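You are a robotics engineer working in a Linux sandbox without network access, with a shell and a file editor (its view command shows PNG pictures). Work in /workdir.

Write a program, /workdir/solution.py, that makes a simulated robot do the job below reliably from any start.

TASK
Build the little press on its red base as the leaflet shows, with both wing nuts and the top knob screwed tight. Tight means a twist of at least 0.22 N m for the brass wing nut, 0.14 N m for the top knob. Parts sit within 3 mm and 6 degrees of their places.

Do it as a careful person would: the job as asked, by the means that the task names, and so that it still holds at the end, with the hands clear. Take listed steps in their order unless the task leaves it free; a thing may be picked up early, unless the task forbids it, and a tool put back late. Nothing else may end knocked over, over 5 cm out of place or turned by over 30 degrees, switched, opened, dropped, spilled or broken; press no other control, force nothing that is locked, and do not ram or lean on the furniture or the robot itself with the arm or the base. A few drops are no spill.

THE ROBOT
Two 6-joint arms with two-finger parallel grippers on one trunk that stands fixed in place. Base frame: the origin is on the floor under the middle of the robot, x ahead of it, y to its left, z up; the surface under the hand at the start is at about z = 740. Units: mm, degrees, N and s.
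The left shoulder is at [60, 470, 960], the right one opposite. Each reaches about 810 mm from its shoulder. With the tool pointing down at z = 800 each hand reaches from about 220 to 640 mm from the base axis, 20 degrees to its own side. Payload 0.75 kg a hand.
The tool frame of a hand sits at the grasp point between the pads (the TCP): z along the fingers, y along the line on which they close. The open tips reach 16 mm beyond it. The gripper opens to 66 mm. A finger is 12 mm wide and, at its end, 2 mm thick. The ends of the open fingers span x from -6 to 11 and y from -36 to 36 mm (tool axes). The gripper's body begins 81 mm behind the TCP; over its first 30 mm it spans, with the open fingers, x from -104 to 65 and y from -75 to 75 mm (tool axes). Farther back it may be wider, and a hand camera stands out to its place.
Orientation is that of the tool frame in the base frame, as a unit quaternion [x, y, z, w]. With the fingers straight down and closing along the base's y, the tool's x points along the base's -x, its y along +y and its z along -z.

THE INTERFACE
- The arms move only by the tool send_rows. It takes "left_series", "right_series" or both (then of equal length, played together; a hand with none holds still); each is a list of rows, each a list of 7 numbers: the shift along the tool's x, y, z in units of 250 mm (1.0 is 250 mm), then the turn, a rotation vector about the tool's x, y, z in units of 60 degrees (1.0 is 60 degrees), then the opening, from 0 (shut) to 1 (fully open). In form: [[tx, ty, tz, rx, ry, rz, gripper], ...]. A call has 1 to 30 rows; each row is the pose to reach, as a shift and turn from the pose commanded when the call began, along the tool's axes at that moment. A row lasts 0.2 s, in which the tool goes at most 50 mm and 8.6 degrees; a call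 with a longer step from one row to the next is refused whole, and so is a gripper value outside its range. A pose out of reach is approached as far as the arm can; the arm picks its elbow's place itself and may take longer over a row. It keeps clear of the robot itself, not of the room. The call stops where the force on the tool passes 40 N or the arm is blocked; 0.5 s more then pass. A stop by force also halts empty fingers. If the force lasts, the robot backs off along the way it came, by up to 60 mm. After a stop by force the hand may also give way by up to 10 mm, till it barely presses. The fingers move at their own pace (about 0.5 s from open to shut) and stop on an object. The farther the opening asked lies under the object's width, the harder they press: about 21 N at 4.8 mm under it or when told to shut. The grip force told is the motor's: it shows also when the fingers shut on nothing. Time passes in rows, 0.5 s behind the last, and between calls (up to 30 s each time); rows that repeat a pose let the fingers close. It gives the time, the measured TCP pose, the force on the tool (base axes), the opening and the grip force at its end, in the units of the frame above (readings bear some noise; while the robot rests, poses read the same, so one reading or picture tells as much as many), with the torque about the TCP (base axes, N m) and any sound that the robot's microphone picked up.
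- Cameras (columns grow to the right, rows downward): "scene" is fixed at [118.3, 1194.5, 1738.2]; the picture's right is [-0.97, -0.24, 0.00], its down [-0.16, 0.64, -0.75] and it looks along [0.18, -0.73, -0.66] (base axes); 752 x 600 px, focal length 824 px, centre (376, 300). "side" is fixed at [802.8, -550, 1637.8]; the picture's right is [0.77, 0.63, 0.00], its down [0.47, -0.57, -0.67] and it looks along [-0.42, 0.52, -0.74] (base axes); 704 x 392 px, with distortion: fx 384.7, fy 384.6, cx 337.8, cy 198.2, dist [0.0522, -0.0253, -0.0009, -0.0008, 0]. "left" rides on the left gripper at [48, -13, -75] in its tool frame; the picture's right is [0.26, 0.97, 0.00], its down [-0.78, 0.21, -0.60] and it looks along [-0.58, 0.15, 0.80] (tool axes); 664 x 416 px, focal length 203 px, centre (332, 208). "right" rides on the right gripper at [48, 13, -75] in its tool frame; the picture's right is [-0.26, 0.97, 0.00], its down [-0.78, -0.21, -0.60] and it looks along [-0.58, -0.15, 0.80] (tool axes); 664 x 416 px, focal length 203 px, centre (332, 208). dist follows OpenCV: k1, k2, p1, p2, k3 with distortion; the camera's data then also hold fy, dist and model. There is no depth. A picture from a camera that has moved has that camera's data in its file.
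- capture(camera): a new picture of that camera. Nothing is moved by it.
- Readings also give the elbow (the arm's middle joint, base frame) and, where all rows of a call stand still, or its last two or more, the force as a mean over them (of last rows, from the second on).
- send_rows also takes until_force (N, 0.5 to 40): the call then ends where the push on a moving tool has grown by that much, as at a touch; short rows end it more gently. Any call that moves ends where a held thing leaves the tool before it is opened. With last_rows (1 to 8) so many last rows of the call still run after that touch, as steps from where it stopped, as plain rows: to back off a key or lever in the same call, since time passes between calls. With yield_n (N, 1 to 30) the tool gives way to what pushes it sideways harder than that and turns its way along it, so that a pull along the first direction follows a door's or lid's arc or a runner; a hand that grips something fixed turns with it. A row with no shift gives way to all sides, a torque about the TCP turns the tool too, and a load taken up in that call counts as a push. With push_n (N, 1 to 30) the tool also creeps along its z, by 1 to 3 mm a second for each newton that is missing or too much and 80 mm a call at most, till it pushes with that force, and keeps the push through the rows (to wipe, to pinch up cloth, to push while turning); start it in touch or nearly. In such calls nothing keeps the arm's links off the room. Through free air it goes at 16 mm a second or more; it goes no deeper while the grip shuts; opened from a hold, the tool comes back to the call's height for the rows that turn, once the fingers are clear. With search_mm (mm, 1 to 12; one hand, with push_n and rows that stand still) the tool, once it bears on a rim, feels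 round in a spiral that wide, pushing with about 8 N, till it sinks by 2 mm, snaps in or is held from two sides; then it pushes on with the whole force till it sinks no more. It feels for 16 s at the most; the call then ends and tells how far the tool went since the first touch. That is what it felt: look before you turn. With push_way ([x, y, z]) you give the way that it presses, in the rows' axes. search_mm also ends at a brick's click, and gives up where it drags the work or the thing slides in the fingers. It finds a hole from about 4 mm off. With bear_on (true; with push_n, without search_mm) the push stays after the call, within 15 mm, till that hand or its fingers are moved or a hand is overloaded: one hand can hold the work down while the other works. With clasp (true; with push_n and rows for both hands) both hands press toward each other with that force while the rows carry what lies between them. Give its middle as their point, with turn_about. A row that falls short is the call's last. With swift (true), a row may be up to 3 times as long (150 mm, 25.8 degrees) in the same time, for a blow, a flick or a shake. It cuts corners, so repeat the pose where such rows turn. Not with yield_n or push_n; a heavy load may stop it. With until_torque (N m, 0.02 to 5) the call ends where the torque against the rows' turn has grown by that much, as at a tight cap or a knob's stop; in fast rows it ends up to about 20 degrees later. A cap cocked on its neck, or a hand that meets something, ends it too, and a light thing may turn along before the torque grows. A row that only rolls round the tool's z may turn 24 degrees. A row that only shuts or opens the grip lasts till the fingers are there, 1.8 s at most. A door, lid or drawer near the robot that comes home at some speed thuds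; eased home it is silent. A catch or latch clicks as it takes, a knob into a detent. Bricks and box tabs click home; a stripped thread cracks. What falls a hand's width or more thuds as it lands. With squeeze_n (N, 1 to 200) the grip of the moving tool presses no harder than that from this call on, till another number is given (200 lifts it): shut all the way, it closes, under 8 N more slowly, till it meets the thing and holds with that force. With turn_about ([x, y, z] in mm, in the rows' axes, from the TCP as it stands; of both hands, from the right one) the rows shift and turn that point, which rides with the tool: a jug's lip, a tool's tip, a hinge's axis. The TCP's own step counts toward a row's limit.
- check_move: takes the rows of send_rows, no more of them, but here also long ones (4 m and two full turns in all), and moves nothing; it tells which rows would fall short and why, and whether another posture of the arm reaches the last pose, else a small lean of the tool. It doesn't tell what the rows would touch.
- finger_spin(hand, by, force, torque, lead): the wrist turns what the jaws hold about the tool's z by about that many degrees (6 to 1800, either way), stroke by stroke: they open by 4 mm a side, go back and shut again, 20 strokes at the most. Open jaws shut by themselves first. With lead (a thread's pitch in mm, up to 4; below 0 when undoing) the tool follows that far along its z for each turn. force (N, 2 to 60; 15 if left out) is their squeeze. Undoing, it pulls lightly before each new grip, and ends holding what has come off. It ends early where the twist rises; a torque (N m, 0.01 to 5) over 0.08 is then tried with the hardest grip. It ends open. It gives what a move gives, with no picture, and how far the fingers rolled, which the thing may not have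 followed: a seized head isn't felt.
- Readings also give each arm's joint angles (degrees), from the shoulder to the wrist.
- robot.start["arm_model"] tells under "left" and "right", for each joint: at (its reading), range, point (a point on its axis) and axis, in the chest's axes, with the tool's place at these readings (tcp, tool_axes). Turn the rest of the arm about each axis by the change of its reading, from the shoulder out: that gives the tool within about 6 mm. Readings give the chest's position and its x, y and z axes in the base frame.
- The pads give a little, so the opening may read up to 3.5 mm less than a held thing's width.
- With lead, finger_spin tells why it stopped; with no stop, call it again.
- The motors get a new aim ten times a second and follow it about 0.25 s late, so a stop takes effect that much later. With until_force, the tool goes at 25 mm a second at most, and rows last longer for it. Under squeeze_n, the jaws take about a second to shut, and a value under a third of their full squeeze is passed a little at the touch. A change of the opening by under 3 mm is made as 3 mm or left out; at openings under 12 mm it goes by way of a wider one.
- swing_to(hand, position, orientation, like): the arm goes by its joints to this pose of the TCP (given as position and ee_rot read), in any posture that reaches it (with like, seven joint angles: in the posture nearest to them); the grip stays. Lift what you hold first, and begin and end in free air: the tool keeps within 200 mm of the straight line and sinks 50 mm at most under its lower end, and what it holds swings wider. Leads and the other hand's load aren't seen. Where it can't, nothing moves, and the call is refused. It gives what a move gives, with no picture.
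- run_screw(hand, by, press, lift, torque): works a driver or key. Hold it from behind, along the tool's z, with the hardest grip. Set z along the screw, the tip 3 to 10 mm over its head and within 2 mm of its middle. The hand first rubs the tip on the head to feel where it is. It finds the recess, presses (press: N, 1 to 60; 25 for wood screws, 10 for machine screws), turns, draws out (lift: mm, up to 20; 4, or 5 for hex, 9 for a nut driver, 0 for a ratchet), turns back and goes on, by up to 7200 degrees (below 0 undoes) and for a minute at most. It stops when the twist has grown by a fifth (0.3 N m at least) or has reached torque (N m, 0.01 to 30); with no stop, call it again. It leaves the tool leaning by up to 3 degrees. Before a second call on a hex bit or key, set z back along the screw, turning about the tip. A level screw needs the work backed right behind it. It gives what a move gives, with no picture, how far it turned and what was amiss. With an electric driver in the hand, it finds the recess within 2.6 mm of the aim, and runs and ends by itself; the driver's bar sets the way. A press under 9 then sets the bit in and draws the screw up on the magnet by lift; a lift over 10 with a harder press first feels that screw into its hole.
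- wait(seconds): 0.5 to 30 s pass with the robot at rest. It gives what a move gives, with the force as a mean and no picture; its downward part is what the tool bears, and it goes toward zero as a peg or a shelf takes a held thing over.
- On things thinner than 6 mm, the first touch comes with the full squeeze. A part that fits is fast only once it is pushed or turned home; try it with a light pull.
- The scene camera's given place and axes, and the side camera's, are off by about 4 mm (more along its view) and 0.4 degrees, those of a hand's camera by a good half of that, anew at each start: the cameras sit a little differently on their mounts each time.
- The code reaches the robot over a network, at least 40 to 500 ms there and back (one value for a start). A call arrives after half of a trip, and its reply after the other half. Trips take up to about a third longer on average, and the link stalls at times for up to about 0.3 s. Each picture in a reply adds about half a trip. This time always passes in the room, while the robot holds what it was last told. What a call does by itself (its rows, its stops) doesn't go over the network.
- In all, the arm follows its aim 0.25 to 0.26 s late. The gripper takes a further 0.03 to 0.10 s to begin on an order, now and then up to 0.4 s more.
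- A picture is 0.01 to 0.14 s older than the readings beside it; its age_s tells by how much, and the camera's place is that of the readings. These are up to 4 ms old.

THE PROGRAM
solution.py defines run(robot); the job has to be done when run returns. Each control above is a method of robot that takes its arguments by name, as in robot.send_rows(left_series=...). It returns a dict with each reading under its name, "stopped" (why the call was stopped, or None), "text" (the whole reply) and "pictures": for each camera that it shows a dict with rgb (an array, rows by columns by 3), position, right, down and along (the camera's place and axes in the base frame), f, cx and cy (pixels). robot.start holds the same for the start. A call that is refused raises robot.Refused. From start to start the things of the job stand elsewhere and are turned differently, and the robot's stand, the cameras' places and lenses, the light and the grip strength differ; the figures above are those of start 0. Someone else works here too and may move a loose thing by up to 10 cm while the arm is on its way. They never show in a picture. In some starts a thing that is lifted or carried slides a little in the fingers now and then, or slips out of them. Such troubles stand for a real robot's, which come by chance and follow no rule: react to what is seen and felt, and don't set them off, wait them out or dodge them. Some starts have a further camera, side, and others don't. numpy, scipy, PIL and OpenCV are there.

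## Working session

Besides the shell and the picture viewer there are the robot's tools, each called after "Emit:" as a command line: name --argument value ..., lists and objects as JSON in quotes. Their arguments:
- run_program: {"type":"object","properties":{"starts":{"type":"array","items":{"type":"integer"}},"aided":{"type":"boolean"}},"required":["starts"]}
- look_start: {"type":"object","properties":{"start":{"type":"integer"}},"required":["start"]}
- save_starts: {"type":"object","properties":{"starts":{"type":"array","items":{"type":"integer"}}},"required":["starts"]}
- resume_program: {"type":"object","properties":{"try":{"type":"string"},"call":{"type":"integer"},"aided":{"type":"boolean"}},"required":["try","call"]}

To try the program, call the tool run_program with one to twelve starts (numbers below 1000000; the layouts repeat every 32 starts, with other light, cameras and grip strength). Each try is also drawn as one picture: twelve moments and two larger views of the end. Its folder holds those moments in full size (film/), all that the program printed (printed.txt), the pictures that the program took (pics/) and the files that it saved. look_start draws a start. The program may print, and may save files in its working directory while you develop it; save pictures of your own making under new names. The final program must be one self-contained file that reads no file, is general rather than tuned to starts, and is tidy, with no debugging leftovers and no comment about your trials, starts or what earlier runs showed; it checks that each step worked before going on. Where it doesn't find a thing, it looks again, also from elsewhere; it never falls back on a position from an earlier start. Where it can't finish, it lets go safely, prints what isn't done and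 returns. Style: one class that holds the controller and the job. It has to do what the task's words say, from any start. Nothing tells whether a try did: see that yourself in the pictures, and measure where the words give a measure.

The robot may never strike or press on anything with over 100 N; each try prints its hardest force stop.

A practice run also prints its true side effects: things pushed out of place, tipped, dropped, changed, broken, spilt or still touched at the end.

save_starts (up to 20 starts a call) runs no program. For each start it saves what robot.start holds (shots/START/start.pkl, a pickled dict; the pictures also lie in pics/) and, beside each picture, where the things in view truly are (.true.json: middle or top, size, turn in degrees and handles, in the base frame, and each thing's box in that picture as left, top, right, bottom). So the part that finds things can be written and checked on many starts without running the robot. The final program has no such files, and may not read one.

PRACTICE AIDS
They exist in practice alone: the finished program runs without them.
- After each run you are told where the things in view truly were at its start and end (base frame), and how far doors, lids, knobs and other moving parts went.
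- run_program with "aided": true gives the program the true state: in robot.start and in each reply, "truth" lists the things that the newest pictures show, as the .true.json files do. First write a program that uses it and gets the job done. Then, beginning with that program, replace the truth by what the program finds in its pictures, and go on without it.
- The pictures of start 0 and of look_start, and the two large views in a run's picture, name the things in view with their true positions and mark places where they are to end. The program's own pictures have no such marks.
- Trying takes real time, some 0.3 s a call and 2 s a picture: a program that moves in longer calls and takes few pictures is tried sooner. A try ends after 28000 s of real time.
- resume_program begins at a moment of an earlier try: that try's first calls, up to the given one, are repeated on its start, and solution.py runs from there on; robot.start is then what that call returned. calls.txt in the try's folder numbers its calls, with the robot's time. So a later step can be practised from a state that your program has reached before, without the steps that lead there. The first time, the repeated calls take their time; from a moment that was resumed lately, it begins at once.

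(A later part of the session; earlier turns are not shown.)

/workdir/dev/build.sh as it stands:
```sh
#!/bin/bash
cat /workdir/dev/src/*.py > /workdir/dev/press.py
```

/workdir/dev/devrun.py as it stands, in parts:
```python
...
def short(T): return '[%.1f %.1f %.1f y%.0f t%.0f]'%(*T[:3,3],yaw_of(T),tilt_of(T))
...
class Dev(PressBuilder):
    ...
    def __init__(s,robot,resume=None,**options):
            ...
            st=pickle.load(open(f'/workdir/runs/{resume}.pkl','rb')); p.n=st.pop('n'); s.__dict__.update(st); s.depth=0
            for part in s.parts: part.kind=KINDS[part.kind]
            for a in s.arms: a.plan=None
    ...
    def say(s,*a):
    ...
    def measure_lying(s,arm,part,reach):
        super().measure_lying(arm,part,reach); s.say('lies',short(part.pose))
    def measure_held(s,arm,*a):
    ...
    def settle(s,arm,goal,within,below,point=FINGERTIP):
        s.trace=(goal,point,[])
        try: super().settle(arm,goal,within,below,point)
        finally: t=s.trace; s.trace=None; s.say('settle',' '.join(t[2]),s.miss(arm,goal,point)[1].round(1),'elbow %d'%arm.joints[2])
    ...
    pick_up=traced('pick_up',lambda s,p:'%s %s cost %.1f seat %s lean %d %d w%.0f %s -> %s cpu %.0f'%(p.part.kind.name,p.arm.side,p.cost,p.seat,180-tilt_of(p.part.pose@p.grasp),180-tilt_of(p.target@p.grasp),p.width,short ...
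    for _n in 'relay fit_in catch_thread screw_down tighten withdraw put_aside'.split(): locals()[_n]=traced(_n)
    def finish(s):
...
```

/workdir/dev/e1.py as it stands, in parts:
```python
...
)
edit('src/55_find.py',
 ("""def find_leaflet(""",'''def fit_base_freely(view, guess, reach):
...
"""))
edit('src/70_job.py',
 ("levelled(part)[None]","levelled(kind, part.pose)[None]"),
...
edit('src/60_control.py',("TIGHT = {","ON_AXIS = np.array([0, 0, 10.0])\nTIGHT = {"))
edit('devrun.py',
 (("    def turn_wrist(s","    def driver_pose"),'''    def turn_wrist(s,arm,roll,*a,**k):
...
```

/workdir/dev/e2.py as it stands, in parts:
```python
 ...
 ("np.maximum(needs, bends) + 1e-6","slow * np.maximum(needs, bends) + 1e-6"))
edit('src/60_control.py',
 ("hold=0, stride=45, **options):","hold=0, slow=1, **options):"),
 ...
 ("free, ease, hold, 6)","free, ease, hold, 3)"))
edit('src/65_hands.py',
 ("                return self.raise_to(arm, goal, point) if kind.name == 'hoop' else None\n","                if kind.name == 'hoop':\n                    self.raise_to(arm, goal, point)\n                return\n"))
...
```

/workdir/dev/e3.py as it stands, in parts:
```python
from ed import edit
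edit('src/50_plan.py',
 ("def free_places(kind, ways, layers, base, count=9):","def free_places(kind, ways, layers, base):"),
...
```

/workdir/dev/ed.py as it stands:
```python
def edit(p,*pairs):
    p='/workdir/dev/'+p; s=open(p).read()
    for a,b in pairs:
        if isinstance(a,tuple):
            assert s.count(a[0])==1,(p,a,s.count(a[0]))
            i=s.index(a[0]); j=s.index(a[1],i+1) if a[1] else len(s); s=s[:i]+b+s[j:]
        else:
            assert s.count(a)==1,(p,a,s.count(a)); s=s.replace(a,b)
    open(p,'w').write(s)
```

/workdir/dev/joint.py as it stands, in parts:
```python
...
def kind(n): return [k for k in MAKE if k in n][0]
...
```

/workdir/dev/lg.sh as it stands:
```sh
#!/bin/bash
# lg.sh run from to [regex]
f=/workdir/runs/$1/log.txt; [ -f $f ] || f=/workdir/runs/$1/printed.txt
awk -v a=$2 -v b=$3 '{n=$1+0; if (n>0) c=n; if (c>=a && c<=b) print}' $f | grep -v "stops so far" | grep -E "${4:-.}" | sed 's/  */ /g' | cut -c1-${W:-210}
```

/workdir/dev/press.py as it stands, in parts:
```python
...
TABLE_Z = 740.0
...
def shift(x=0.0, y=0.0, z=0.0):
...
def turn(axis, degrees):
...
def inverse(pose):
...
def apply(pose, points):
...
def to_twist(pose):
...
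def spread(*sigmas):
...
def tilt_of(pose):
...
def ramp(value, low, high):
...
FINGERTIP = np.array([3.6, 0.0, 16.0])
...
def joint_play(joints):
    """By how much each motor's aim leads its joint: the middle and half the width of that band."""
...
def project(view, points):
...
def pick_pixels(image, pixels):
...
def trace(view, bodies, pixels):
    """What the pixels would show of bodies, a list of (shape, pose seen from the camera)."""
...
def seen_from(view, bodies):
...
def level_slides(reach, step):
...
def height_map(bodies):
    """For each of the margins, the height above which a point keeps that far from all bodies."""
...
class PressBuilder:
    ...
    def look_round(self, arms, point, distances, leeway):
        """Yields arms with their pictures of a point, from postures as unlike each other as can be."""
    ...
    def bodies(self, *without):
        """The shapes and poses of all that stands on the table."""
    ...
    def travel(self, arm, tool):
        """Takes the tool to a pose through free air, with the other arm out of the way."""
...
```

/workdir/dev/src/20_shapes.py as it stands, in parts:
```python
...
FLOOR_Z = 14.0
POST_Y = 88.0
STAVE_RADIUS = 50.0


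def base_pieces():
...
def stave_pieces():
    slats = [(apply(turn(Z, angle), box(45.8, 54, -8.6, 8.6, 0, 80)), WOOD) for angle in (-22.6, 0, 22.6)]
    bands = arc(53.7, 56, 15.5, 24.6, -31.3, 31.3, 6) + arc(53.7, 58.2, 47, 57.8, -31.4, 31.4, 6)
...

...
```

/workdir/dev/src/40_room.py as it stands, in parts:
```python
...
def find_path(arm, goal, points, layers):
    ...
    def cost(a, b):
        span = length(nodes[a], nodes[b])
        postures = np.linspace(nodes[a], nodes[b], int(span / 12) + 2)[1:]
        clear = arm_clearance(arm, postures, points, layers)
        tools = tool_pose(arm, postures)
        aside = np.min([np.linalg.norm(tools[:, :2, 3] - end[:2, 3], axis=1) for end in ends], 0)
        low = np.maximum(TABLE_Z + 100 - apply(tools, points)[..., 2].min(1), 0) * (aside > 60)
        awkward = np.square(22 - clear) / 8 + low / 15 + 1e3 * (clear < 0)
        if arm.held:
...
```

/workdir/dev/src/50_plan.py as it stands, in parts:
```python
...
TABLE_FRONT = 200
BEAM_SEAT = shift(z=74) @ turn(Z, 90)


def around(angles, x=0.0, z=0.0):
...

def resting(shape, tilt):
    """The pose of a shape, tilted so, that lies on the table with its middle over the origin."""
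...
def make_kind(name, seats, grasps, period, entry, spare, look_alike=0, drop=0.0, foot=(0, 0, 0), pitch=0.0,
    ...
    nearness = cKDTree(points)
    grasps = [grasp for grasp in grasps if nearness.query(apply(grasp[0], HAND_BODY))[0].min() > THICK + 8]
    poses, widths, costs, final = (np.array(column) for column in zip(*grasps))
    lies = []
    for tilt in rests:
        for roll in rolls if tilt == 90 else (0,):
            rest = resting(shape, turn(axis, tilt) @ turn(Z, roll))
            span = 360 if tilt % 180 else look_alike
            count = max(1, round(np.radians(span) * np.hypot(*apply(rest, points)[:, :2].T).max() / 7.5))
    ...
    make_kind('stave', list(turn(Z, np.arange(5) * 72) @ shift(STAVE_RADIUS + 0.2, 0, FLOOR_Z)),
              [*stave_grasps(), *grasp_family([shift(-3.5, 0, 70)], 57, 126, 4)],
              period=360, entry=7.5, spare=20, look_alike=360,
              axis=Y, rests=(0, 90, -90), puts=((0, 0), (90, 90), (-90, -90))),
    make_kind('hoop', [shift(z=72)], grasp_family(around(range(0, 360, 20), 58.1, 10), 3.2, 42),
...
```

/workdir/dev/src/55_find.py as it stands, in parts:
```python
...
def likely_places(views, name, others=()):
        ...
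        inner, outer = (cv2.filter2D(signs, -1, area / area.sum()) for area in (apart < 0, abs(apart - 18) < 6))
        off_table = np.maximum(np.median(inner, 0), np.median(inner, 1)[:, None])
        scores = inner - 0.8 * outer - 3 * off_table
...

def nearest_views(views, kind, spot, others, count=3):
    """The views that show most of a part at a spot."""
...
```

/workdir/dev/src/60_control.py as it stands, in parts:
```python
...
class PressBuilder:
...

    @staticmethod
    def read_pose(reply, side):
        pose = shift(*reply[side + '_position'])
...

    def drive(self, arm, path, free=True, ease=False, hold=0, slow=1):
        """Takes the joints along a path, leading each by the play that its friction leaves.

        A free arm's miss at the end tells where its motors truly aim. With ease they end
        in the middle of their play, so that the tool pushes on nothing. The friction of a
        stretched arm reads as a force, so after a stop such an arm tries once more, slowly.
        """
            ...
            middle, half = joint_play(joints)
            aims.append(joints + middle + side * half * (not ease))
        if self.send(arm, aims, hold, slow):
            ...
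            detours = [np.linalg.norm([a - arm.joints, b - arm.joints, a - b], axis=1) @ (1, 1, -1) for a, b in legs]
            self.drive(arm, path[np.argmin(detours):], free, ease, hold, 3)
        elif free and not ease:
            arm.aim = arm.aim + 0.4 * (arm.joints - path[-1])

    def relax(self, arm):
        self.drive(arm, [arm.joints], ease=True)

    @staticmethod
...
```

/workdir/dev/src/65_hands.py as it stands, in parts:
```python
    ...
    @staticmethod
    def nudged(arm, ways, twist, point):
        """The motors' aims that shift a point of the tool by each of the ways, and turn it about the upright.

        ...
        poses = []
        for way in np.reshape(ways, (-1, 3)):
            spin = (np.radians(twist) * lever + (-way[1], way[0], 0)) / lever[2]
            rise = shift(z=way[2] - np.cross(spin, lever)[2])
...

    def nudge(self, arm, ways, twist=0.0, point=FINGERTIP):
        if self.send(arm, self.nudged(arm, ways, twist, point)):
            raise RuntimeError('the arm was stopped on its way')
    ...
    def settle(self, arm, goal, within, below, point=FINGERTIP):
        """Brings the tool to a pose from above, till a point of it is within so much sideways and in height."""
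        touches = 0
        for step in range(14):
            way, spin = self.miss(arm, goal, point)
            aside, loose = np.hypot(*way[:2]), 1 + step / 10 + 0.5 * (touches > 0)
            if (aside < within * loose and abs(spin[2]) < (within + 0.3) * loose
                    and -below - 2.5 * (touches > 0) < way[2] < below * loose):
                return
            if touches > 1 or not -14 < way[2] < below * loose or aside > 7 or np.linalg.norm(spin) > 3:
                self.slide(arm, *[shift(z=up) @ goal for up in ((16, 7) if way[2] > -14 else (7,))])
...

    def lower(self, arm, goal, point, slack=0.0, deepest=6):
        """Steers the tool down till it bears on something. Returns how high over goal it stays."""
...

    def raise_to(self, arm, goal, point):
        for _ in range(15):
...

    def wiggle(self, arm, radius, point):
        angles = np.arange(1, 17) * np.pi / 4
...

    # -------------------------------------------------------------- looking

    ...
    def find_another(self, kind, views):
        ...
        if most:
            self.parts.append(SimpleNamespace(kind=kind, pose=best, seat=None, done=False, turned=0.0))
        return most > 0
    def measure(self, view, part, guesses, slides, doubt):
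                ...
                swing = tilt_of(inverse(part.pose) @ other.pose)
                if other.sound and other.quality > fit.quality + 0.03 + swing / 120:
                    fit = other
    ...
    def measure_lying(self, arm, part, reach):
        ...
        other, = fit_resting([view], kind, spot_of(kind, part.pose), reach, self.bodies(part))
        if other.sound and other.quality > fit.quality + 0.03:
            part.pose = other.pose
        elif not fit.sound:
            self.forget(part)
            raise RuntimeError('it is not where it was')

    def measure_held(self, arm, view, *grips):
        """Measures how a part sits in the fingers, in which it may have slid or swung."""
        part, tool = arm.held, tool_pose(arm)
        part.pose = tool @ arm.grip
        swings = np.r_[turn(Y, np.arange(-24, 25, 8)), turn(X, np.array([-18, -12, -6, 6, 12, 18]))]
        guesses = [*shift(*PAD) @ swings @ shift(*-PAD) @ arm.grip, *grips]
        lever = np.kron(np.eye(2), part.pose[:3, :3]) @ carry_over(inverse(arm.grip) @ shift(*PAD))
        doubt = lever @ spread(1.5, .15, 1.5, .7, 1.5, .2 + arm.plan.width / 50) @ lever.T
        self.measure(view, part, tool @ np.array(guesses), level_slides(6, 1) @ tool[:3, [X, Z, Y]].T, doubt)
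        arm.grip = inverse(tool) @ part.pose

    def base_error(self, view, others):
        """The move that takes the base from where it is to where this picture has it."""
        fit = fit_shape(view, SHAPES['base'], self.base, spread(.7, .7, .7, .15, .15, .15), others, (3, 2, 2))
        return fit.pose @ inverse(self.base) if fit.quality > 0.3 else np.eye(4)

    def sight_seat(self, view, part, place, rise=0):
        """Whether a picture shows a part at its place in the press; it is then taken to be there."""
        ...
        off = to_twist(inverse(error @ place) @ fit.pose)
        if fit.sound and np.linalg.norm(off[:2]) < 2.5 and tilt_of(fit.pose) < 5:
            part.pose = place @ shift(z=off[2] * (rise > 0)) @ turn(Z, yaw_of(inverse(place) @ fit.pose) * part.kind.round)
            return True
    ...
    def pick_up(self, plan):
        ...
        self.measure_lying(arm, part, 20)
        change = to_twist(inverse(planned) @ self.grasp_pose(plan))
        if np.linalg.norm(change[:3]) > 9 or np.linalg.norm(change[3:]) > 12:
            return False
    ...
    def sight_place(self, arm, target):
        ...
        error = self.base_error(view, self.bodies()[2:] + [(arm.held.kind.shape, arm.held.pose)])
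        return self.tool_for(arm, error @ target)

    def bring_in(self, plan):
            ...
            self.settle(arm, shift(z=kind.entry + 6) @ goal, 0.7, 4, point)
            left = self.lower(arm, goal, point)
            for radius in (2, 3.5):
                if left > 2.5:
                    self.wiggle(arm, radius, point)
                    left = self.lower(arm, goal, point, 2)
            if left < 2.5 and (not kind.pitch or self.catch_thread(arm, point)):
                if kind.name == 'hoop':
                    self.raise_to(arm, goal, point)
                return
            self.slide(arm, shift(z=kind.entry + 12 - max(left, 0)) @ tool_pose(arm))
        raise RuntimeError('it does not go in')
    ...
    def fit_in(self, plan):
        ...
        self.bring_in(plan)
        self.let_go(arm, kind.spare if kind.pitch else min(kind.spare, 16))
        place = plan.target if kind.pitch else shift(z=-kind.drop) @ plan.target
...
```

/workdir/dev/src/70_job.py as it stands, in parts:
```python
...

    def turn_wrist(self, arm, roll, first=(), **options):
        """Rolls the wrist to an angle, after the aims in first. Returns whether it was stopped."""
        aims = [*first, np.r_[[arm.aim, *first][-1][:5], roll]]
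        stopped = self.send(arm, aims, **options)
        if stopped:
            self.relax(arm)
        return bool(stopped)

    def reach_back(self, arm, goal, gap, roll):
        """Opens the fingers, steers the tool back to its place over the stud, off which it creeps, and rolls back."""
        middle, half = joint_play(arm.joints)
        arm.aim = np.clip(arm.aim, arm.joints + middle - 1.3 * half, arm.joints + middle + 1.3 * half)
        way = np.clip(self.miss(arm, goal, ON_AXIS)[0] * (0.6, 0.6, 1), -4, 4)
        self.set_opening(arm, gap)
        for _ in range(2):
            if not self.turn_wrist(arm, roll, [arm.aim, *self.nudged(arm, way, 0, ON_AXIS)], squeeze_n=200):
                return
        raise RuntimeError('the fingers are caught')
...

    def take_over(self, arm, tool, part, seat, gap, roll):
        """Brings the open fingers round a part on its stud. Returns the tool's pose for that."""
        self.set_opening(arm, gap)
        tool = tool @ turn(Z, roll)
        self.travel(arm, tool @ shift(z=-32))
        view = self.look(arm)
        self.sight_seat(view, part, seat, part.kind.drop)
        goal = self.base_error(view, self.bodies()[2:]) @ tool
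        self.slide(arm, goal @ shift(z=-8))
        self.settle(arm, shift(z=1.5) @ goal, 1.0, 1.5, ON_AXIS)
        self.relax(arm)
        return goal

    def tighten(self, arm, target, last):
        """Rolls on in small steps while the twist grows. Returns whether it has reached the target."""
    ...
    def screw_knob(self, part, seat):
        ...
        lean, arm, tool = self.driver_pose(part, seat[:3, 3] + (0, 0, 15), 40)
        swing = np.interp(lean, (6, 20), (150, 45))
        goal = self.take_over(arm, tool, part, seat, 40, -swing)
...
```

```bash
cd /workdir/dev; cat > e4.py <<'E'
from ed import edit
edit('src/70_job.py',
 (("    def turn_wrist(", "    @staticmethod\n    def twist("),
'''    def turn_wrist(self, arm, roll, first=(), **options):
        """Rolls the wrist to an angle, after the aims in first. Returns whether it was stopped."""
        stopped = self.send(arm, [*first, np.r_[arm.aim[:5], roll]], **options)
        if stopped:
            self.relax(arm)
        return bool(stopped)

    def reach_back(self, arm, goal, gap, roll):
        """Opens the fingers, rolls back, and steers the tool to its place over the stud, off which it creeps."""
        self.set_opening(arm, gap)
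        self.relax(arm, squeeze_n=200)
        if self.turn_wrist(arm, roll) and self.turn_wrist(arm, roll):
            raise RuntimeError('the fingers are caught')
        if self.settle(arm, goal @ turn(Z, roll), 1.5, 2.5, ON_AXIS):
            self.relax(arm)

'''),
 (("    def take_over(", "    def tighten("),
'''    def take_over(self, arm, tool, part, seat, gap, roll):
        """Brings the open fingers, rolled so, round a part on its stud. Returns the unrolled tool's pose for that."""
        self.set_opening(arm, gap)
        self.travel(arm, tool @ turn(Z, roll) @ shift(z=-32))
        view = self.look(arm)
        self.sight_seat(view, part, seat, part.kind.drop)
        goal = self.base_error(view, self.bodies()[2:]) @ tool
        self.slide(arm, goal @ turn(Z, roll) @ shift(z=-8))
        self.settle(arm, shift(z=1.5) @ goal @ turn(Z, roll), 1.0, 1.5, ON_AXIS)
        return goal

'''),
 ("np.interp(lean, (6, 20), (150, 45))","np.interp(lean, (4, 14, 20), (150, 80, 45))"),
)
edit('src/60_control.py',
 ("def drive(self, arm, path, free=True, ease=False, hold=0, slow=1):","def drive(self, arm, path, free=True, hold=0, slow=1):"),
 ('''truly aim. With ease they end
        in the middle of their play, so that the tool pushes on nothing. The friction of a
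        stretched arm reads as a force, so after a stop such an arm tries once more, slowly.''',
  '''truly aim. The friction of
        a stretched arm reads as a force, so after a stop such an arm tries once more, slowly.'''),
 ("side * half * (not ease))","side * half)"),
 ("free, ease, hold, 3)\n        elif free and not ease:","free, hold, 3)\n        elif free:"),
 ('''    def relax(self, arm):
        self.drive(arm, [arm.joints], ease=True)
''','''    def relax(self, arm, **options):
        """Aims the motors at the middle of their play, so that the tool pushes on nothing."""
        for _ in range(2):
            if not self.send(arm, [arm.joints + joint_play(arm.joints)[0]], **options):
                return
        raise RuntimeError('the arm is caught')
'''))
edit('src/40_room.py',
 ('''        postures = np.linspace(nodes[a], nodes[b], int(span / 12) + 2)[1:]
        clear = arm_clearance(arm, postures, points, layers)
        tools = tool_pose(arm, postures)
''','''        postures = np.linspace(nodes[a], nodes[b], int(span / 12) + 2)
        clear = arm_clearance(arm, postures[1:], points, layers)
        steps, tools = np.diff(tool_pose(arm, postures)[:, :3, 3], axis=0), tool_pose(arm, postures[1:])
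        sideways = np.hypot(*steps[:, :2].T) / (np.linalg.norm(steps, axis=1) + 1e-6)
'''),
 ("awkward = np.square(22 - clear) / 8 + low / 15 + 1e3 * (clear < 0)","awkward = np.square(22 - clear) / 8 + 60 * sideways * ramp(clear, 14, 4) + low / 15 + 1e3 * (clear < 0)"))
edit('src/50_plan.py',
 ('''    grasps = [grasp for grasp in grasps if nearness.query(apply(grasp[0], HAND_BODY))[0].min() > THICK + 8]
''','''    grasps = [(pose, width, *more) for pose, width, *more in grasps
              if nearness.query(apply(pose, HAND_BODY))[0].min() > THICK + 8
              and all(depth_in(shape, apply(pose, finger_points(gap))) < 1 for gap in width + np.array([2, 5, 9]))]
'''),
 ('''def resting(shape, tilt):''','''def depth_in(shape, points):
    """How deep the deepest of the points lies in a shape."""
    return -np.maximum.reduceat(points @ shape.planes[:, :3].T + shape.planes[:, 3], shape.first, -1).min()


def resting(shape, tilt):'''),
 ('''[*stave_grasps(), *grasp_family([shift(-3.5, 0, 70)], 57, 126, 4)],''',
  '''[*stave_grasps(), *grasp_family([shift(-3.5, 0, 70)], 57, 126, 4, step=14),
               *grasp_family(shift(-3.5, 0, [36, 9]), 57, 168, 4.5, False, 14)],'''),
 ("rests=(0, 90, -90), puts=((0, 0), (90, 90), (-90, -90))),","rests=(0, 86, -90, 180), puts=((0, 0), (86, 86), (-90, -90))),"),
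)
E
python e4.py; ./build.sh; sed -i 's/ds=\[dist.*/ds=[dist(k.shape,apply(g,fp(gap))).min() for gap in (w+2,min(w+k.spare\/2,66),min(w+k.spare,66))]/' t59.py; python t59.py; cat t57.py t41.py
```

```text
plate 132
stave 198
   (np.int64(8), 20) 4 [(0.0, 0.3)]
   (np.int64(8), 30) 4 [(-1.0, -0.8)]
   (np.int64(8), 40) 4 [(-0.8, -0.3)]
hoop 324
   (np.float64(3.2), 31) 36 [(0.0, 0.4), (0.0, 0.5), (0.1, 0.4), (0.1, 0.5)]
   (np.float64(3.2), 42) 36 [(-1.2, -0.5), (-1.1, -0.5), (-0.6, -0.5)]
beam 166
   (np.int64(15), 52) 12 [(0.2, 0.4), (0.3, 1.3)]
   (np.int64(15), 63) 18 [(0.1, 0.2), (0.3, 1.1)]
nut 268
   (np.float64(11.3), 90) 6 [(-0.6, 0.2), (0.1, 1.1), (0.2, 1.1)]
   (np.float64(34.0), 47) 2 [(-0.2, 0.2)]
   (np.float64(34.0), 50) 4 [(-0.4, 0.2), (0.2, 0.7)]
   (np.float64(34.0), 53) 4 [(-0.4, 0.2), (-0.2, 0.3)]
   (np.float64(34.0), 56) 4 [(-0.6, 0.1), (-0.4, 1.2)]
   (np.float64(34.0), 60) 4 [(-0.6, -0.7), (-0.4, 1.1)]
   (np.float64(34.0), 63) 4 [(-0.6, -0.6), (0.1, 1.0)]
   (np.float64(34.0), 67) 4 [(-0.5, -0.7), (0.2, 0.9)]
   (np.float64(34.0), 71) 2 [(-0.5, 0.1)]
   (np.float64(34.0), 74) 2 [(0.0, 0.4)]
   (np.float64(34.0), 78) 2 [(0.1, 0.4)]
   (np.float64(34.0), 82) 2 [(0.1, 0.4)]
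   (np.float64(34.0), 109) 2 [(0.3, 0.5)]
   (np.float64(34.0), 113) 2 [(0.2, 0.1)]
   (np.float64(34.0), 117) 4 [(0.2, 0.1), (0.3, 0.0)]
   (np.float64(34.0), 120) 4 [(0.2, 0.0), (0.3, -0.0)]
   (np.float64(34.0), 124) 4 [(0.2, -0.0)]
   (np.float64(34.0), 127) 4 [(0.2, 0.0)]
   (np.float64(34.0), 130) 4 [(0.2, 0.0)]
   (np.float64(34.0), 133) 4 [(0.2, 0.1)]
wheel 208
   (np.int64(8), 0) 8 [(-0.1, 0.1)]
   (np.int64(8), 10) 24 [(-0.8, -0.9), (-0.2, -0.3), (0.2, 0.4)]
   (np.int64(8), 20) 40 [(-1.7, -1.3), (-0.9, -0.7), (0.0, 0.2), (0.1, 0.2), (0.3, 0.2)]
   (np.int64(8), 30) 40 [(-1.6, -0.5), (-0.6, -0.7), (-0.2, -0.1), (0.2, 0.1), (0.2, 0.2)]
   (np.int64(8), 40) 32 [(-1.5, -0.9), (-1.3, -0.9), (-0.1, -0.2), (0.1, -0.0)]
   (np.int64(8), 50) 16 [(-1.2, -0.4)]
knob 184
from surveys import *
from ck import *
run='024_start14'
for r_,k,r,ns in list(surveys(run))[:3]:
    V=[load_view(run,n) for n in ns]; d=load_ck(run,88)
    for O in (d.bodies()[:2],d.bodies()):
      out=[]
      for c,sc in islice(likely_places(V,'beam',O),6):
        pose,q=identify(V,KINDS['beam'],c,O); out.append('%s s%.2f q%.2f'%(c,sc,q))
      print(r,out)
    pose,q=identify(V,KINDS['beam'],(634,-59),O); print('  at truth',pose[:3,3],yaw_of(pose),q)
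from surveys import *
part=int(sys.argv[1])
for i,(run,k,r,ns) in enumerate([s for s in surveys() if s[1]==0]):
    if i%2!=part: continue
    V=[load_view(run,n) for n in ns]; st=state_after(run,ns[-1]); t0=time.time()
    O=[(SHAPES['base'],st['base']),(SHAPES['leaflet'],st['leaflet'])]; out=[]
    for name in list(SIGNS)[1:]:
        P=[p for p in st['parts'] if p.kind==name]; M=np.array([apply(p.pose,KINDS[name].middle)[:2] for p in P]); txt=name+' '
        for j in range(len(P)+1):
            if j==len(P): txt+=' F:'
            for c,sc in islice(likely_places(V,name,O),3 if j<len(P) else 2):
                pose,q=identify(V,KINDS[name],c,O); d=np.linalg.norm(M-apply(pose,KINDS[name].middle)[:2],axis=1).min()
                txt+='%d:%d%s '%(100*sc,100*q,'' if d<3 else '(%d)'%d if d<30 else 'x')
                if d<15 and j<len(P): O.append((SHAPES[name],pose)); break
        out.append(txt)
    print(run[9:],'| '.join(out),'%.1fs'%(time.time()-t0),flush=True)
```

```bash
cd /workdir/dev; diff <(cat press_024.py) press.py | grep -c '^[<>]'; grep -n "def reach_back" -A9 press.py; grep -n "depth_in" press.py; cat surveys.py | head -30
```

```text
73
1619:    def reach_back(self, arm, goal, gap, roll):
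1620-        """Opens the fingers, rolls back, and steers the tool to its place over the stud, off which it creeps."""
1621-        self.set_opening(arm, gap)
1622-        self.relax(arm, squeeze_n=200)
1623-        if self.turn_wrist(arm, roll) and self.turn_wrist(arm, roll):
1624-            raise RuntimeError('the fingers are caught')
1625-        if self.settle(arm, goal @ turn(Z, roll), 1.5, 2.5, ON_AXIS):
1626-            self.relax(arm)
1627-
1628-    @staticmethod
705:def depth_in(shape, points):
731:              and all(depth_in(shape, apply(pose, finger_points(gap))) < 1 for gap in width + np.array([2, 5, 9]))]
from dbg import *
import re,sys,os
cv2.setNumThreads(1)
def surveys(pattern='022_*'):
    for d in sorted(glob.glob('/workdir/runs/'+pattern)):
        f=d+'/log.txt' if os.path.exists(d+'/log.txt') else d+'/printed.txt'
        for k,m in enumerate(re.finditer(r'SURVEY (\d) (\[.*\])',open(f).read())): yield os.path.basename(d),k,int(m[1]),eval(m[2])
def all_truth(views):
    T={}
    for v in views:
        for t in v.truth or []:
            if t['name'] in NAMES and NAMES[t['name']]!='leaflet' and all(k[0]!=t['name'] or np.hypot(*np.subtract(k[1:],t['centre'][:2]))>5 for k in T): T[(t['name'],*t['centre'][:2])]=t
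    return list(T.values())
def state_after(run,n):
    ks=sorted(int(f[:-4]) for f in os.listdir(f'/workdir/runs/{run}/ck')); ks=[k for k in ks if k>=n]
    return pickle.load(open(f'/workdir/runs/{run}/ck/{ks[0]}.pkl','rb')) if ks else None
```

```bash
cd /workdir/dev; cat > e5.py <<'E'
from ed import edit
edit('src/50_plan.py',
 (("    grasps = [(pose, width, *more) for pose","    lies = []"),
'''    poses, widths, costs, final = (np.array(column) for column in zip(*grasps))
    depths = np.array([max(depth_in(shape, apply(pose, finger_points(width + more))) for more in (2, 5, 9))
                       for pose, width in zip(poses, widths)])
    usable = (depths < 1) & (nearness.query(apply(poses, HAND_BODY))[0].min(1) > THICK + 8)
    poses, widths, costs, final = (column[usable] for column in (poses, widths, costs + ramp(depths, -0.5, 1), final))
'''),
 ("BEAM_SEAT = shift(z=74) @ turn(Z, 90)\n","BEAM_SEAT = shift(z=74) @ turn(Z, 90)\nEND_FOR_END = shift(z=STAVE_HEIGHT) @ turn(X, 180)\n"),
)
edit('src/20_shapes.py',
 ("STAVE_RADIUS = 50.0\n","STAVE_RADIUS = 50.0\nSTAVE_HEIGHT = 80.0\n"),
 ("box(45.8, 54, -8.6, 8.6, 0, 80)","box(45.8, 54, -8.6, 8.6, 0, STAVE_HEIGHT)"))
edit('src/55_find.py',
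 ("off_table = np.maximum(np.median(inner, 0), np.median(inner, 1)[:, None])",
  "off_table = np.maximum(np.percentile(inner, 30, 0), np.percentile(inner, 30, 1)[:, None])"),
 ("def nearest_views(",'''def band_contrast(view, pose, others):
    """How much darker a picture is on the bands of a stave at pose than on those of one turned end for end."""
    shape = SHAPES['stave']
    corners = np.clip(project(view, apply(inverse(view.pose) @ pose, shape.corners)), 0, view.size)
    pixels = np.stack(np.meshgrid(*np.linspace(corners.min(0), corners.max(0), 50).T), -1).reshape(-1, 2)
    pixels = pixels[pick_pixels(view.hidden, pixels) == 0]
    hits = [trace(view, seen_from(view, [(shape, way), *others]), pixels) for way in (pose, pose @ END_FOR_END)]
    shown = (hits[0].body <= 0) & (hits[1].body <= 0) & ((hits[0].paint == BLACK) != (hits[1].paint == BLACK))
    this, that = (np.log(pick_pixels(view.rgb, pixels[shown & (hit.paint == BLACK)])[:, 0] + 8.0) for hit in hits)
    count = min(len(this), len(that))
    return (that.mean() - this.mean()) * ramp(count, 2, 20) if count else 0.0


def nearest_views('''))
edit('src/65_hands.py',
 ('''        """Brings the tool to a pose from above, till a point of it is within so much sideways and in height."""
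''','''        """Brings the tool to a pose from above, till a point of it is within so much sideways and in height.

        Returns whether it had to move.
        """
'''),
 ("way[2] < below * loose):\n                return\n","way[2] < below * loose):\n                return step > 0\n"),
 (("    def raise_to(","    def wiggle("),""),
 (("    def wiggle(","    # -------------------------------------------------------------- looking"),
'''    def wiggle(self, arm, radius, twist, point):
        """Circles with a point of the tool, while it also swings to and fro about the upright."""
        angles = np.arange(1, 17) * np.pi / 4
        radii = radius * np.minimum(1, np.linspace(0.4, 1.4, 16))
        ways = np.c_[radii * np.cos(angles), radii * np.sin(angles), 0 * angles]
        self.nudge(arm, np.vstack([ways, np.zeros(3)]), np.r_[twist * np.sin(1.5 * angles), 0], point)

'''),
 ('''    def nudged(arm, ways, twist, point):
        """The motors' aims that shift a point of the tool by each of the ways, and turn it about the upright.''',
  '''    def nudged(arm, ways, twists, point):
        """The motors' aims that shift a point of the tool by each of the ways, and turn it about the upright.'''),
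 ("        for way in np.reshape(ways, (-1, 3)):\n","        for way, twist in zip(np.reshape(ways, (-1, 3)), np.ravel(twists)):\n"),
 ('''    def nudge(self, arm, ways, twist=0.0, point=FINGERTIP):
        if self.send(arm, self.nudged(arm, ways, twist, point)):''','''    def nudge(self, arm, ways, twists, point):
        if self.send(arm, self.nudged(arm, ways, twists, point)):'''),
 ("seat=None, done=False, turned=0.0))","seat=None, done=False, turned=0.0, contrast=0.0))"),
 ("if other.sound and other.quality > fit.quality + 0.03 + swing / 120:","if other.sound and other.quality > fit.sound * (fit.quality + 0.03 + swing / 120):"),
 (("        if other.sound and other.quality > fit.quality + 0.03:","    def measure_held("),
'''        if other.sound and other.quality > fit.quality + 0.03:
            ways = [other.pose, other.pose @ END_FOR_END] if kind.name == 'stave' else [other.pose]
            nearest = max(ways, key=lambda way: way[:3, Z] @ part.pose[:3, Z])
            part.contrast *= nearest[:3, Z] @ part.pose[:3, Z] > 0.8
            part.pose = nearest
        elif not fit.sound:
            self.forget(part)
            raise RuntimeError('it is not where it was')
        if kind.name == 'stave':
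            part.contrast = min(part.contrast, 0.7) + band_contrast(view, part.pose, self.bodies(part))

    def tell_ends(self, part):
        """A stave's outline is much the same end for end: tells its foot from its top by its dark bands."""
        for arm, view in islice(self.look_round(self.arms, apply(part.pose, part.kind.middle), (80, 110), 8), 5):
            if self.measure(view, part, [part.pose], level_slides(6, 1), spread(2, 2, 1, 2, 2, 4)).sound:
                part.contrast += band_contrast(view, part.pose, self.bodies(part))
            if abs(part.contrast) > 0.9:
                break
        if part.contrast < 0:
            part.pose = part.pose @ END_FOR_END
        part.contrast = 1.0

'''),
 (("        swings = np.r_[turn(Y","        lever = np.kron"),
'''        swings = np.r_[turn(Y, np.arange(-24, 25, 8)), turn(X, np.array([-18, -12, -6, 6, 12, 18]))]
        wide_swings = turn(Y, np.arange(-90, 91, 7.5))
'''),
 (("        self.measure(view, part, tool @ np.array(guesses)","        arm.grip = inverse(tool) @ part.pose"),
'''        for turns in (swings, wide_swings):
            guesses = tool @ np.array([*shift(*PAD) @ turns @ shift(*-PAD) @ arm.grip, *grips])
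            if self.measure(view, part, guesses, level_slides(6, 1) @ tool[:3, [X, Z, Y]].T, doubt).sound:
                break
'''),
 ('''        change = to_twist(inverse(planned) @ self.grasp_pose(plan))
''','''        if part.kind.name == 'stave' and part.contrast < 0.35:
            self.tell_ends(part)
            return False
        change = to_twist(inverse(planned) @ self.grasp_pose(plan))
'''),
 ('''        return self.tool_for(arm, error @ target)
''','''        goal = self.tool_for(arm, error @ target)
        if abs(to_twist(arm.grip @ arm.plan.grasp)[4]) > 10:
            layers = height_map(self.bodies())
            if np.isinf(station_costs(arm, (shift(z=2) @ goal)[None], arm.gap, 25, layers, 1)):
                raise RuntimeError('it has swung too far in the fingers')
        return goal
'''),
 ('''            left = self.lower(arm, goal, point)
            for radius in (2, 3.5):
                if left > 2.5:
                    self.wiggle(arm, radius, point)
                    left = self.lower(arm, goal, point, 2)
            if left < 2.5 and (not kind.pitch or self.catch_thread(arm, point)):
                if kind.name == 'hoop':
                    self.raise_to(arm, goal, point)
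                return
''','''            over_staves = apply(goal, finger_points(arm.gap))[:, 2].min() - TABLE_Z - FLOOR_Z - STAVE_HEIGHT
            deepest = np.clip(over_staves - 2.5, -1.5, 6) if kind.name == 'hoop' else 6
            left = self.lower(arm, goal, point, 0, deepest)
            for radius in (2, 3.5):
                if left > 2.5:
                    self.wiggle(arm, radius, 0.6 * radius * (kind.name == 'beam'), point)
                    left = self.lower(arm, goal, point, 2, deepest)
            if left < 2.5 and (not kind.pitch or self.catch_thread(arm, point)):
                return
'''),
 ("self.let_go(arm, kind.spare if kind.pitch else min(kind.spare, 16))","self.let_go(arm, 11 if kind.name == 'hoop' else kind.spare if kind.pitch else 16)"),
)
edit('devrun.py',
 (("    def raise_to(","    def lower("),""),
 ("        try: super().settle(arm,goal,within,below,point)","        try: return super().settle(arm,goal,within,below,point)"),
 ("s.say('lies',short(part.pose))","s.say('lies',short(part.pose),'contrast %.2f'%part.contrast)"),
 ("'relay fit_in catch_thread","'tell_ends relay fit_in catch_thread"),
 ("for part in s.parts: part.kind=KINDS[part.kind]","for part in s.parts: part.kind=KINDS[part.kind]; part.contrast=getattr(part,'contrast',0.)\n            s.shunned={name:np.zeros((2,len(k.grasps))) for name,k in KINDS.items()}"),
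)
E
python e5.py; ./build.sh; cat ck.py; for r in /workdir/runs/02[234]_*; do f=$r/log.txt; [ -f $f ] || f=$r/printed.txt; echo $(basename $r | cut -c1-3,10-) $(grep -h " seat hoop" $f | awk '{print $5,$6}' | tr '\n' ' ') "|" $(grep -h " seat stave" $f | awk '{print substr($5,1,1) substr($6,3)}' | tr '\n' ' ') "|" $(grep -hE " seat (plate|beam|wheel)" $f | awk '{print $4,substr($5,1,1) substr($6,3)}' | tr '\n' ' '); done | cut -c1-220
```

```text
from dbg import *
import pickle
def load_ck(run,n):
    st=pickle.load(open(f'/workdir/runs/{run}/ck/{n}.pkl','rb')); d=PressBuilder.__new__(PressBuilder); d.__dict__.update(st)
    for p in d.parts: p.kind=KINDS[p.kind]
    return d
def calls(run): return {c[0]:c for c in pickle.load(open(f'/workdir/runs/{run}/calls.pkl','rb'))}
def flight(run,ckn,n,side):
    """true-ish joints along the rows of call n"""
    d=load_ck(run,ckn); C=calls(run); arm=d.arms[side=='right']
    prev=max(k for k in C if k<n and C[k][1]!='capture')
    T0=PressBuilder.read_pose(C[prev][3],side)
    rows=np.array(C[n][2][side+'_series'])[:,:6]*np.repeat([250,60],3)
    return d,arm,np.array([backward(inverse(arm.shoulder)@T0@from_twist(r)) for r in rows])
0221 | |
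02210 | |
02211 | |
0222 | |
0224 | |
0225 | |
0226 | |
0227 | |
0228 | |
0229 | |
0230 True q0.71 | T.60 T.50 T.46 T.49 T.50 | plate T.53 beam T.53 wheel T.59
02312 True q0.74 | T.53 T.50 T.52 T.55 T.53 | plate T.56
02313 True q0.69 | T.64 T.58 T.60 T.60 T.60 | plate T.67 beam T.51 wheel T.58
02314 | T.43 T.57 T.44 T.47 | plate T.54
02315 True q0.71 | T.51 T.44 T.47 T.62 T.38 | plate T.36
02316 True q0.73 | T.62 T.62 T.66 T.64 T.69 | plate T.69
02317 | |
02318 True q0.80 | T.67 T.67 T.61 T.61 T.54 | plate T.70 beam T.69 wheel T.67
02319 True q0.74 | T.66 T.63 T.64 T.58 T.56 | plate T.61 beam T.68 wheel T.72
0233 True q0.82 | T.58 T.69 T.61 T.68 T.53 | plate T.73 beam T.69 wheel T.66
0240 True q0.73 | T.57 T.53 T.48 T.51 T.49 | plate T.54 beam T.52 wheel T.58
02412 | T.55 T.51 T.53 T.53 | plate T.58
02414 True q0.77 | T.45 T.59 T.41 T.55 T.50 | plate T.54
02415 True q0.74 | T.50 T.51 T.44 T.64 T.43 | plate T.38 beam T.51 wheel T.54
02416 True q0.79 | T.62 T.68 T.66 T.59 T.66 | plate T.70
02417 True q0.36 | T.43 T.49 T.47 T.44 T.42 | plate T.53
02418 True q0.86 | T.64 T.65 T.63 T.62 T.61 | plate T.69 beam T.70 wheel T.69
0242 True q0.76 | T.67 T.70 T.66 T.61 T.47 | plate T.64 beam T.66 wheel T.63
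0243 True q0.78 | T.64 T.61 T.67 T.66 T.47 | plate T.69 beam T.72 wheel T.65
0247 True q0.79 | T.60 T.64 T.62 T.65 T.51 | plate T.63 beam T.72 wheel T.70
```

```bash
cd /workdir/dev; cat > e6.py <<'E'
from ed import edit
edit('src/65_hands.py',
 ("        if fit.sound and np.linalg.norm(off[:2]) < 2.5 and tilt_of(fit.pose) < 5:\n",
  "        plain = fit.sound and (part.kind.name != 'hoop' or fit.quality > 0.52)\n        if plain and np.linalg.norm(off[:2]) < 2.5 and tilt_of(fit.pose) < 5:\n"))
edit('ck.py',("for p in d.parts: p.kind=KINDS[p.kind]","for p in d.parts: p.kind=KINDS[p.kind]\n    d.shunned={name:np.zeros((2,len(k.grasps))) for name,k in KINDS.items()}"))
E
python e6.py; ./build.sh; (python t57.py | cut -c1-250) & (timeout 500 python t17.py 14 16 18 7 2 12 | cut -c1-600); wait
```

```text
14 [514.   2.] 9s plate l 4.1(31,31); stave* l 10.0(42,42); stave l 3.4(30,30); stave l 8.6(50,50); stave l 1.1(20,20); stave~* l 15.1(28,28); stave l 4.1(30,30); hoop r 13.3(21,21); beam~* r 24.8(63,63); beam r 4.4(42,42); nut~ l 7.7(35,20); nut l 0.6(15,15)Dl6; nut~ r 7.6(25,30); nut r 0.7(15,15)Dr6; wheel r 3.5(30,30); knob l 3.7(40,40)Dl24
16 [502.  50.] 7s nut~ r 33.6(45,30); plate l 1.3(21,21); stave l 2.9(30,30); stave l 3.0(30,30); stave l 3.2(30,30); stave l 0.7(10,10); stave l 1.6(10,10); hoop r 14.6(32,32); beam~* r 20.1(52,52); beam r 5.3(42,42); nut r 1.4(20,20)Dr12; nut~ r 8.2(30,25); nut l 1.1(20,20)Dl0; wheel r 5.5(40,40); knob r 6.2(50,50)Dl12
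18 [451.  -1.] 8s plate l 0.8(10,10); stave l 2.7(30,30); stave l 3.9(30,30); stave l 3.8(30,30); stave l 2.6(30,30); stave~* l 12.3(28,28); stave l 1.2(10,10); hoop r 12.1(0,0); beam r 1.1(21,21); nut~ r 7.2(40,15); nut r 0.1(5,5)Dr0; nut~ l 7.0(20,35); nut l 0.1(0,0)Dl0; wheel r 1.8(20,20); knob r 2.4(30,30)Dl14
7 [457.  -1.] 14s wheel~ r 15.8(40,40); plate~ l 9.6(31,31); plate l 1.0(10,10); stave l 2.5(30,30); stave l 4.8(30,30); stave l 3.4(30,30); stave r 0.8(10,10); stave~ l 8.0(20,20); stave r 1.2(10,10); hoop r 12.1(0,0); beam r 1.1(21,21); nut~ l 8.0(20,35); nut r 0.4(0,0)Dr0; nut~ r 15.6(10,10); nut~ l 8.0(30,25); nut l 0.1(0,0)Dl0; wheel r 1.8(20,20); knob r 2.3(31,31)Dl14
2 [457.  -4.] 7s plate l 1.3(10,10); stave l 2.9(30,30); stave l 5.2(40,40); stave l 6.6(20,20); stave~ l 9.1(30,30); stave r 1.1(10,10); stave~* r 12.3(28,28); stave r 1.2(10,10); hoop r 12.1(0,0); beam r 2.4(32,32); nut~ l 7.4(25,30); nut l 0.2(0,0)Dl0; nut~ r 7.2(35,20); nut r 0.1(5,5)Dr0; wheel r 1.5(10,10); knob r 2.1(21,21)Dr14
12 [448. 104.] 11s plate l 0.0(0,0); stave l 2.4(0,0); stave l 0.8(10,10); stave l 1.8(0,0); stave l 0.7(10,10); stave~ l 10.1(30,30); nut~ l 25.5(35,35); stave l 1.8(10,10); hoop r 14.6(32,32); beam r 6.3(42,42); nut~ l 7.6(30,25); nut l 0.7(15,15)Dl6; nut~ r 7.8(30,25); nut l 0.2(0,0)Dl0; wheel r 5.5(40,40); knob l 1.1(0,0)Dl0
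0 ['[629 -54] s0.56 q0.66', '[476 237] s0.41 q0.00', '[611 -72] s0.39 q0.66', '[479 279] s0.34 q0.00', '[605 -45] s0.32 q0.57', '[467 213] s0.31 q0.00']
0 ['[629 -54] s0.56 q0.66', '[611 -72] s0.39 q0.66', '[638 -30] s0.34 q0.38', '[605 -45] s0.32 q0.57', '[656 -48] s0.29 q0.66', '[638 -78] s0.26 q0.66']
  at truth [630.51 -55.07 739.89] 22.292275479431954 0.6632166552908094
1 ['[629 -54] s0.54 q0.65', '[476 237] s0.37 q0.00', '[476 279] s0.31 q0.00', '[467 213] s0.31 q0.00', '[611 -72] s0.30 q0.67', '[605 -45] s0.29 q0.48']
1 ['[629 -48] s0.55 q0.64', '[620 -72] s0.35 q0.68', '[605 -39] s0.30 q0.48', '[647 -66] s0.30 q0.65', '[647 -30] s0.28 q0.22', '[623 -21] s0.25 q0.11']
  at truth [633.37 -59.32 739.68] 22.42695668199522 0.6543338544484425
2 ['[626 -51] s0.52 q0.69', '[491 288] s0.32 q0.00', '[476 237] s0.32 q0.00', '[491 258] s0.30 q0.00', '[617 -75] s0.30 q0.69', '[650 -42] s0.29 q0.69']
2 ['[626 -51] s0.52 q0.69', '[644 -33] s0.32 q0.48', '[617 -75] s0.30 q0.69', '[644 -69] s0.28 q0.69', '[608 -33] s0.28 q0.47', '[599 -57] s0.22 q0.40']
  at truth [631.72 -57.03 738.77] 21.76825265392062 0.6857103721108051
```

```bash
cd /workdir; W=200 dev/lg.sh 024_start16 309 400 | head -60; cat dev/t56.py
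```

```text
309 525s base error [-0.4 0.1 -0.3 0.1 0. 0. ]
309 525s seat hoop True q0.79 w131 [-0.4 0.2 -0.4 -0.2 -0.1 1.3] true [510 50 820] y125 t0 z[812 828]
309 525s ADVANCE beam
309 525s > pick_up beam right cost 20.9 seat None lean 52 52 w15 [768.6 -273.7 739.9 y-7 t0] -> [465.3 -263.7 740.0 y90 t0] cpu 1
312 536s fit beam q0.56 w339 [768.5 -273.3 740.1 y-7 t1] moved [-0.1 0.4 0.2 -0.8 -0.1 0.6] true [ 774 -270 797] y-7 t0 z[740 855]
312 536s lies [768.5 -273.3 740.1 y-7 t1]
314 538s fit beam q0.57 w281 [768.9 -273.1 740.1 y-7 t1] moved [ 0.4 0.3 0. 0.1 0. -0.1] true [ 774 -270 797] y-7 t0 z[740 855]
319 544s settle S(-0.5 -0.2 7.1) (-0.9 0.2 2.6|4) (0.4 0.7 2.8|4) (0.8 1.2 3.3|4) (0.6 0.7 1.1|4) [ 0.2 0.7 -0.1] elbow 48
320 546s gap 0 -> 16.4 force 22.3
321 547s STOPPED stopped in row 2 (right hand): the force on the tool passed its limit at 40 N (the readings are from after the
323 550s fit beam q0.60 w195 [765.2 -272.8 746.1 y-7 t2] moved [-0.7 0.5 0.3 0.3 0.5 -0.1] true [ 770 -270 804] y-7 t1 z[744 863]
323 550s in hand [ 1.2 0. -0.2 -0.3 1.2 0.4]
323 550s < pick_up True
323 550s > relay 
324 551s STOPPED stopped in row 2 (right hand): the force on the tool passed its limit at 40 N (the readings are from after the
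325 553s STOPPED stopped in row 6 (right hand): the force on the tool passed its limit at 40 N (the readings are from after the
325 553s !! relay the arm was stopped on its way
325 553s > withdraw 
326 555s STOPPED stopped in row 6 (right hand): the force on the tool passed its limit at 40 N (the readings are from after the
327 557s STOPPED stopped in row 7 (right hand): the force on the tool passed its limit at 40 N (the readings are from after the
327 557s > put_aside 
328 559s STOPPED stopped in row 6 (right hand): the force on the tool passed its limit at 40 N (the readings are from after the
329 561s STOPPED stopped in row 10 (right hand): the force on the tool passed its limit at 40 N (the readings are from after th
330 564s STOPPED stopped in row 9 (right hand): the force on the tool passed its limit at 40 N (the readings are from after the
331 566s STOPPED stopped in row 10 (right hand): the force on the tool passed its limit at 40 N (the readings are from after th
332 568s STOPPED stopped in row 6 (right hand): the force on the tool passed its limit at 40 N (the readings are from after the
335 578s fit beam q0.59 w195 [674.1 -361.5 779.6 y-60 t3] moved [-0.1 0.4 0.1 0.3 -0.1 -0. ] true [ 675 -359 837] y-60 t3 z[777 897]
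335 578s in hand [ 1.2 0.1 -0.4 -0.4 0.9 0.7]
344 586s lower (1.7 -0.6 10.5|1) (2.6 0.6 10.0|2) (2.0 1.2 8.7|-0) (1.1 1.3 7.6|2) (-1.2 0.5 3.1|1) (-1.7 -0.1 0.7|3) (-0.3 -0.6 0.4|6) (0.9 -0.4 0.2|7) [ 0.1 -0.2 0.1]
346 589s gap 39 -> 39.5 force 0.0
349 595s > take_stock 
369 634s SURVEY 0 [351, 353, 355, 357, 360, 362, 364, 366, 368, 369]
389 681s SURVEY 1 [371, 373, 375, 377, 380, 382, 384, 386, 388, 389]
from t17 import *
for i in map(int,sys.argv[1:]):
    d=world(i)
    for name in ('plate','stave','hoop'):
        for k,p in enumerate(d.loose(KINDS[name])): p.pose=d.base@KINDS[name].seats[k]; p.seat=k; p.done=True
    out=[]
    for _ in range(3):
        if not d.loose(KINDS['beam']): break
        p=d.plan_fitting(KINDS['beam']); a,b=joints_for(p.arm,p.part.pose@p.grasp),joints_for(p.arm,p.target@p.grasp)
        out.append('%s at %s y%d w%d cost %.1f lean %d e%d p%d -> e%d p%d'%(p.arm.side[0],p.part.pose[:2,3].round(),yaw_of(p.part.pose),p.width,p.cost,180-tilt_of(p.part.pose@p.grasp),a[2],a[4],b[2],b[4]))
        p.part.pose=p.rest; p.part.seat=p.seat
    print(i,d.base[:2,3].round(),' | '.join(out),flush=True)
```

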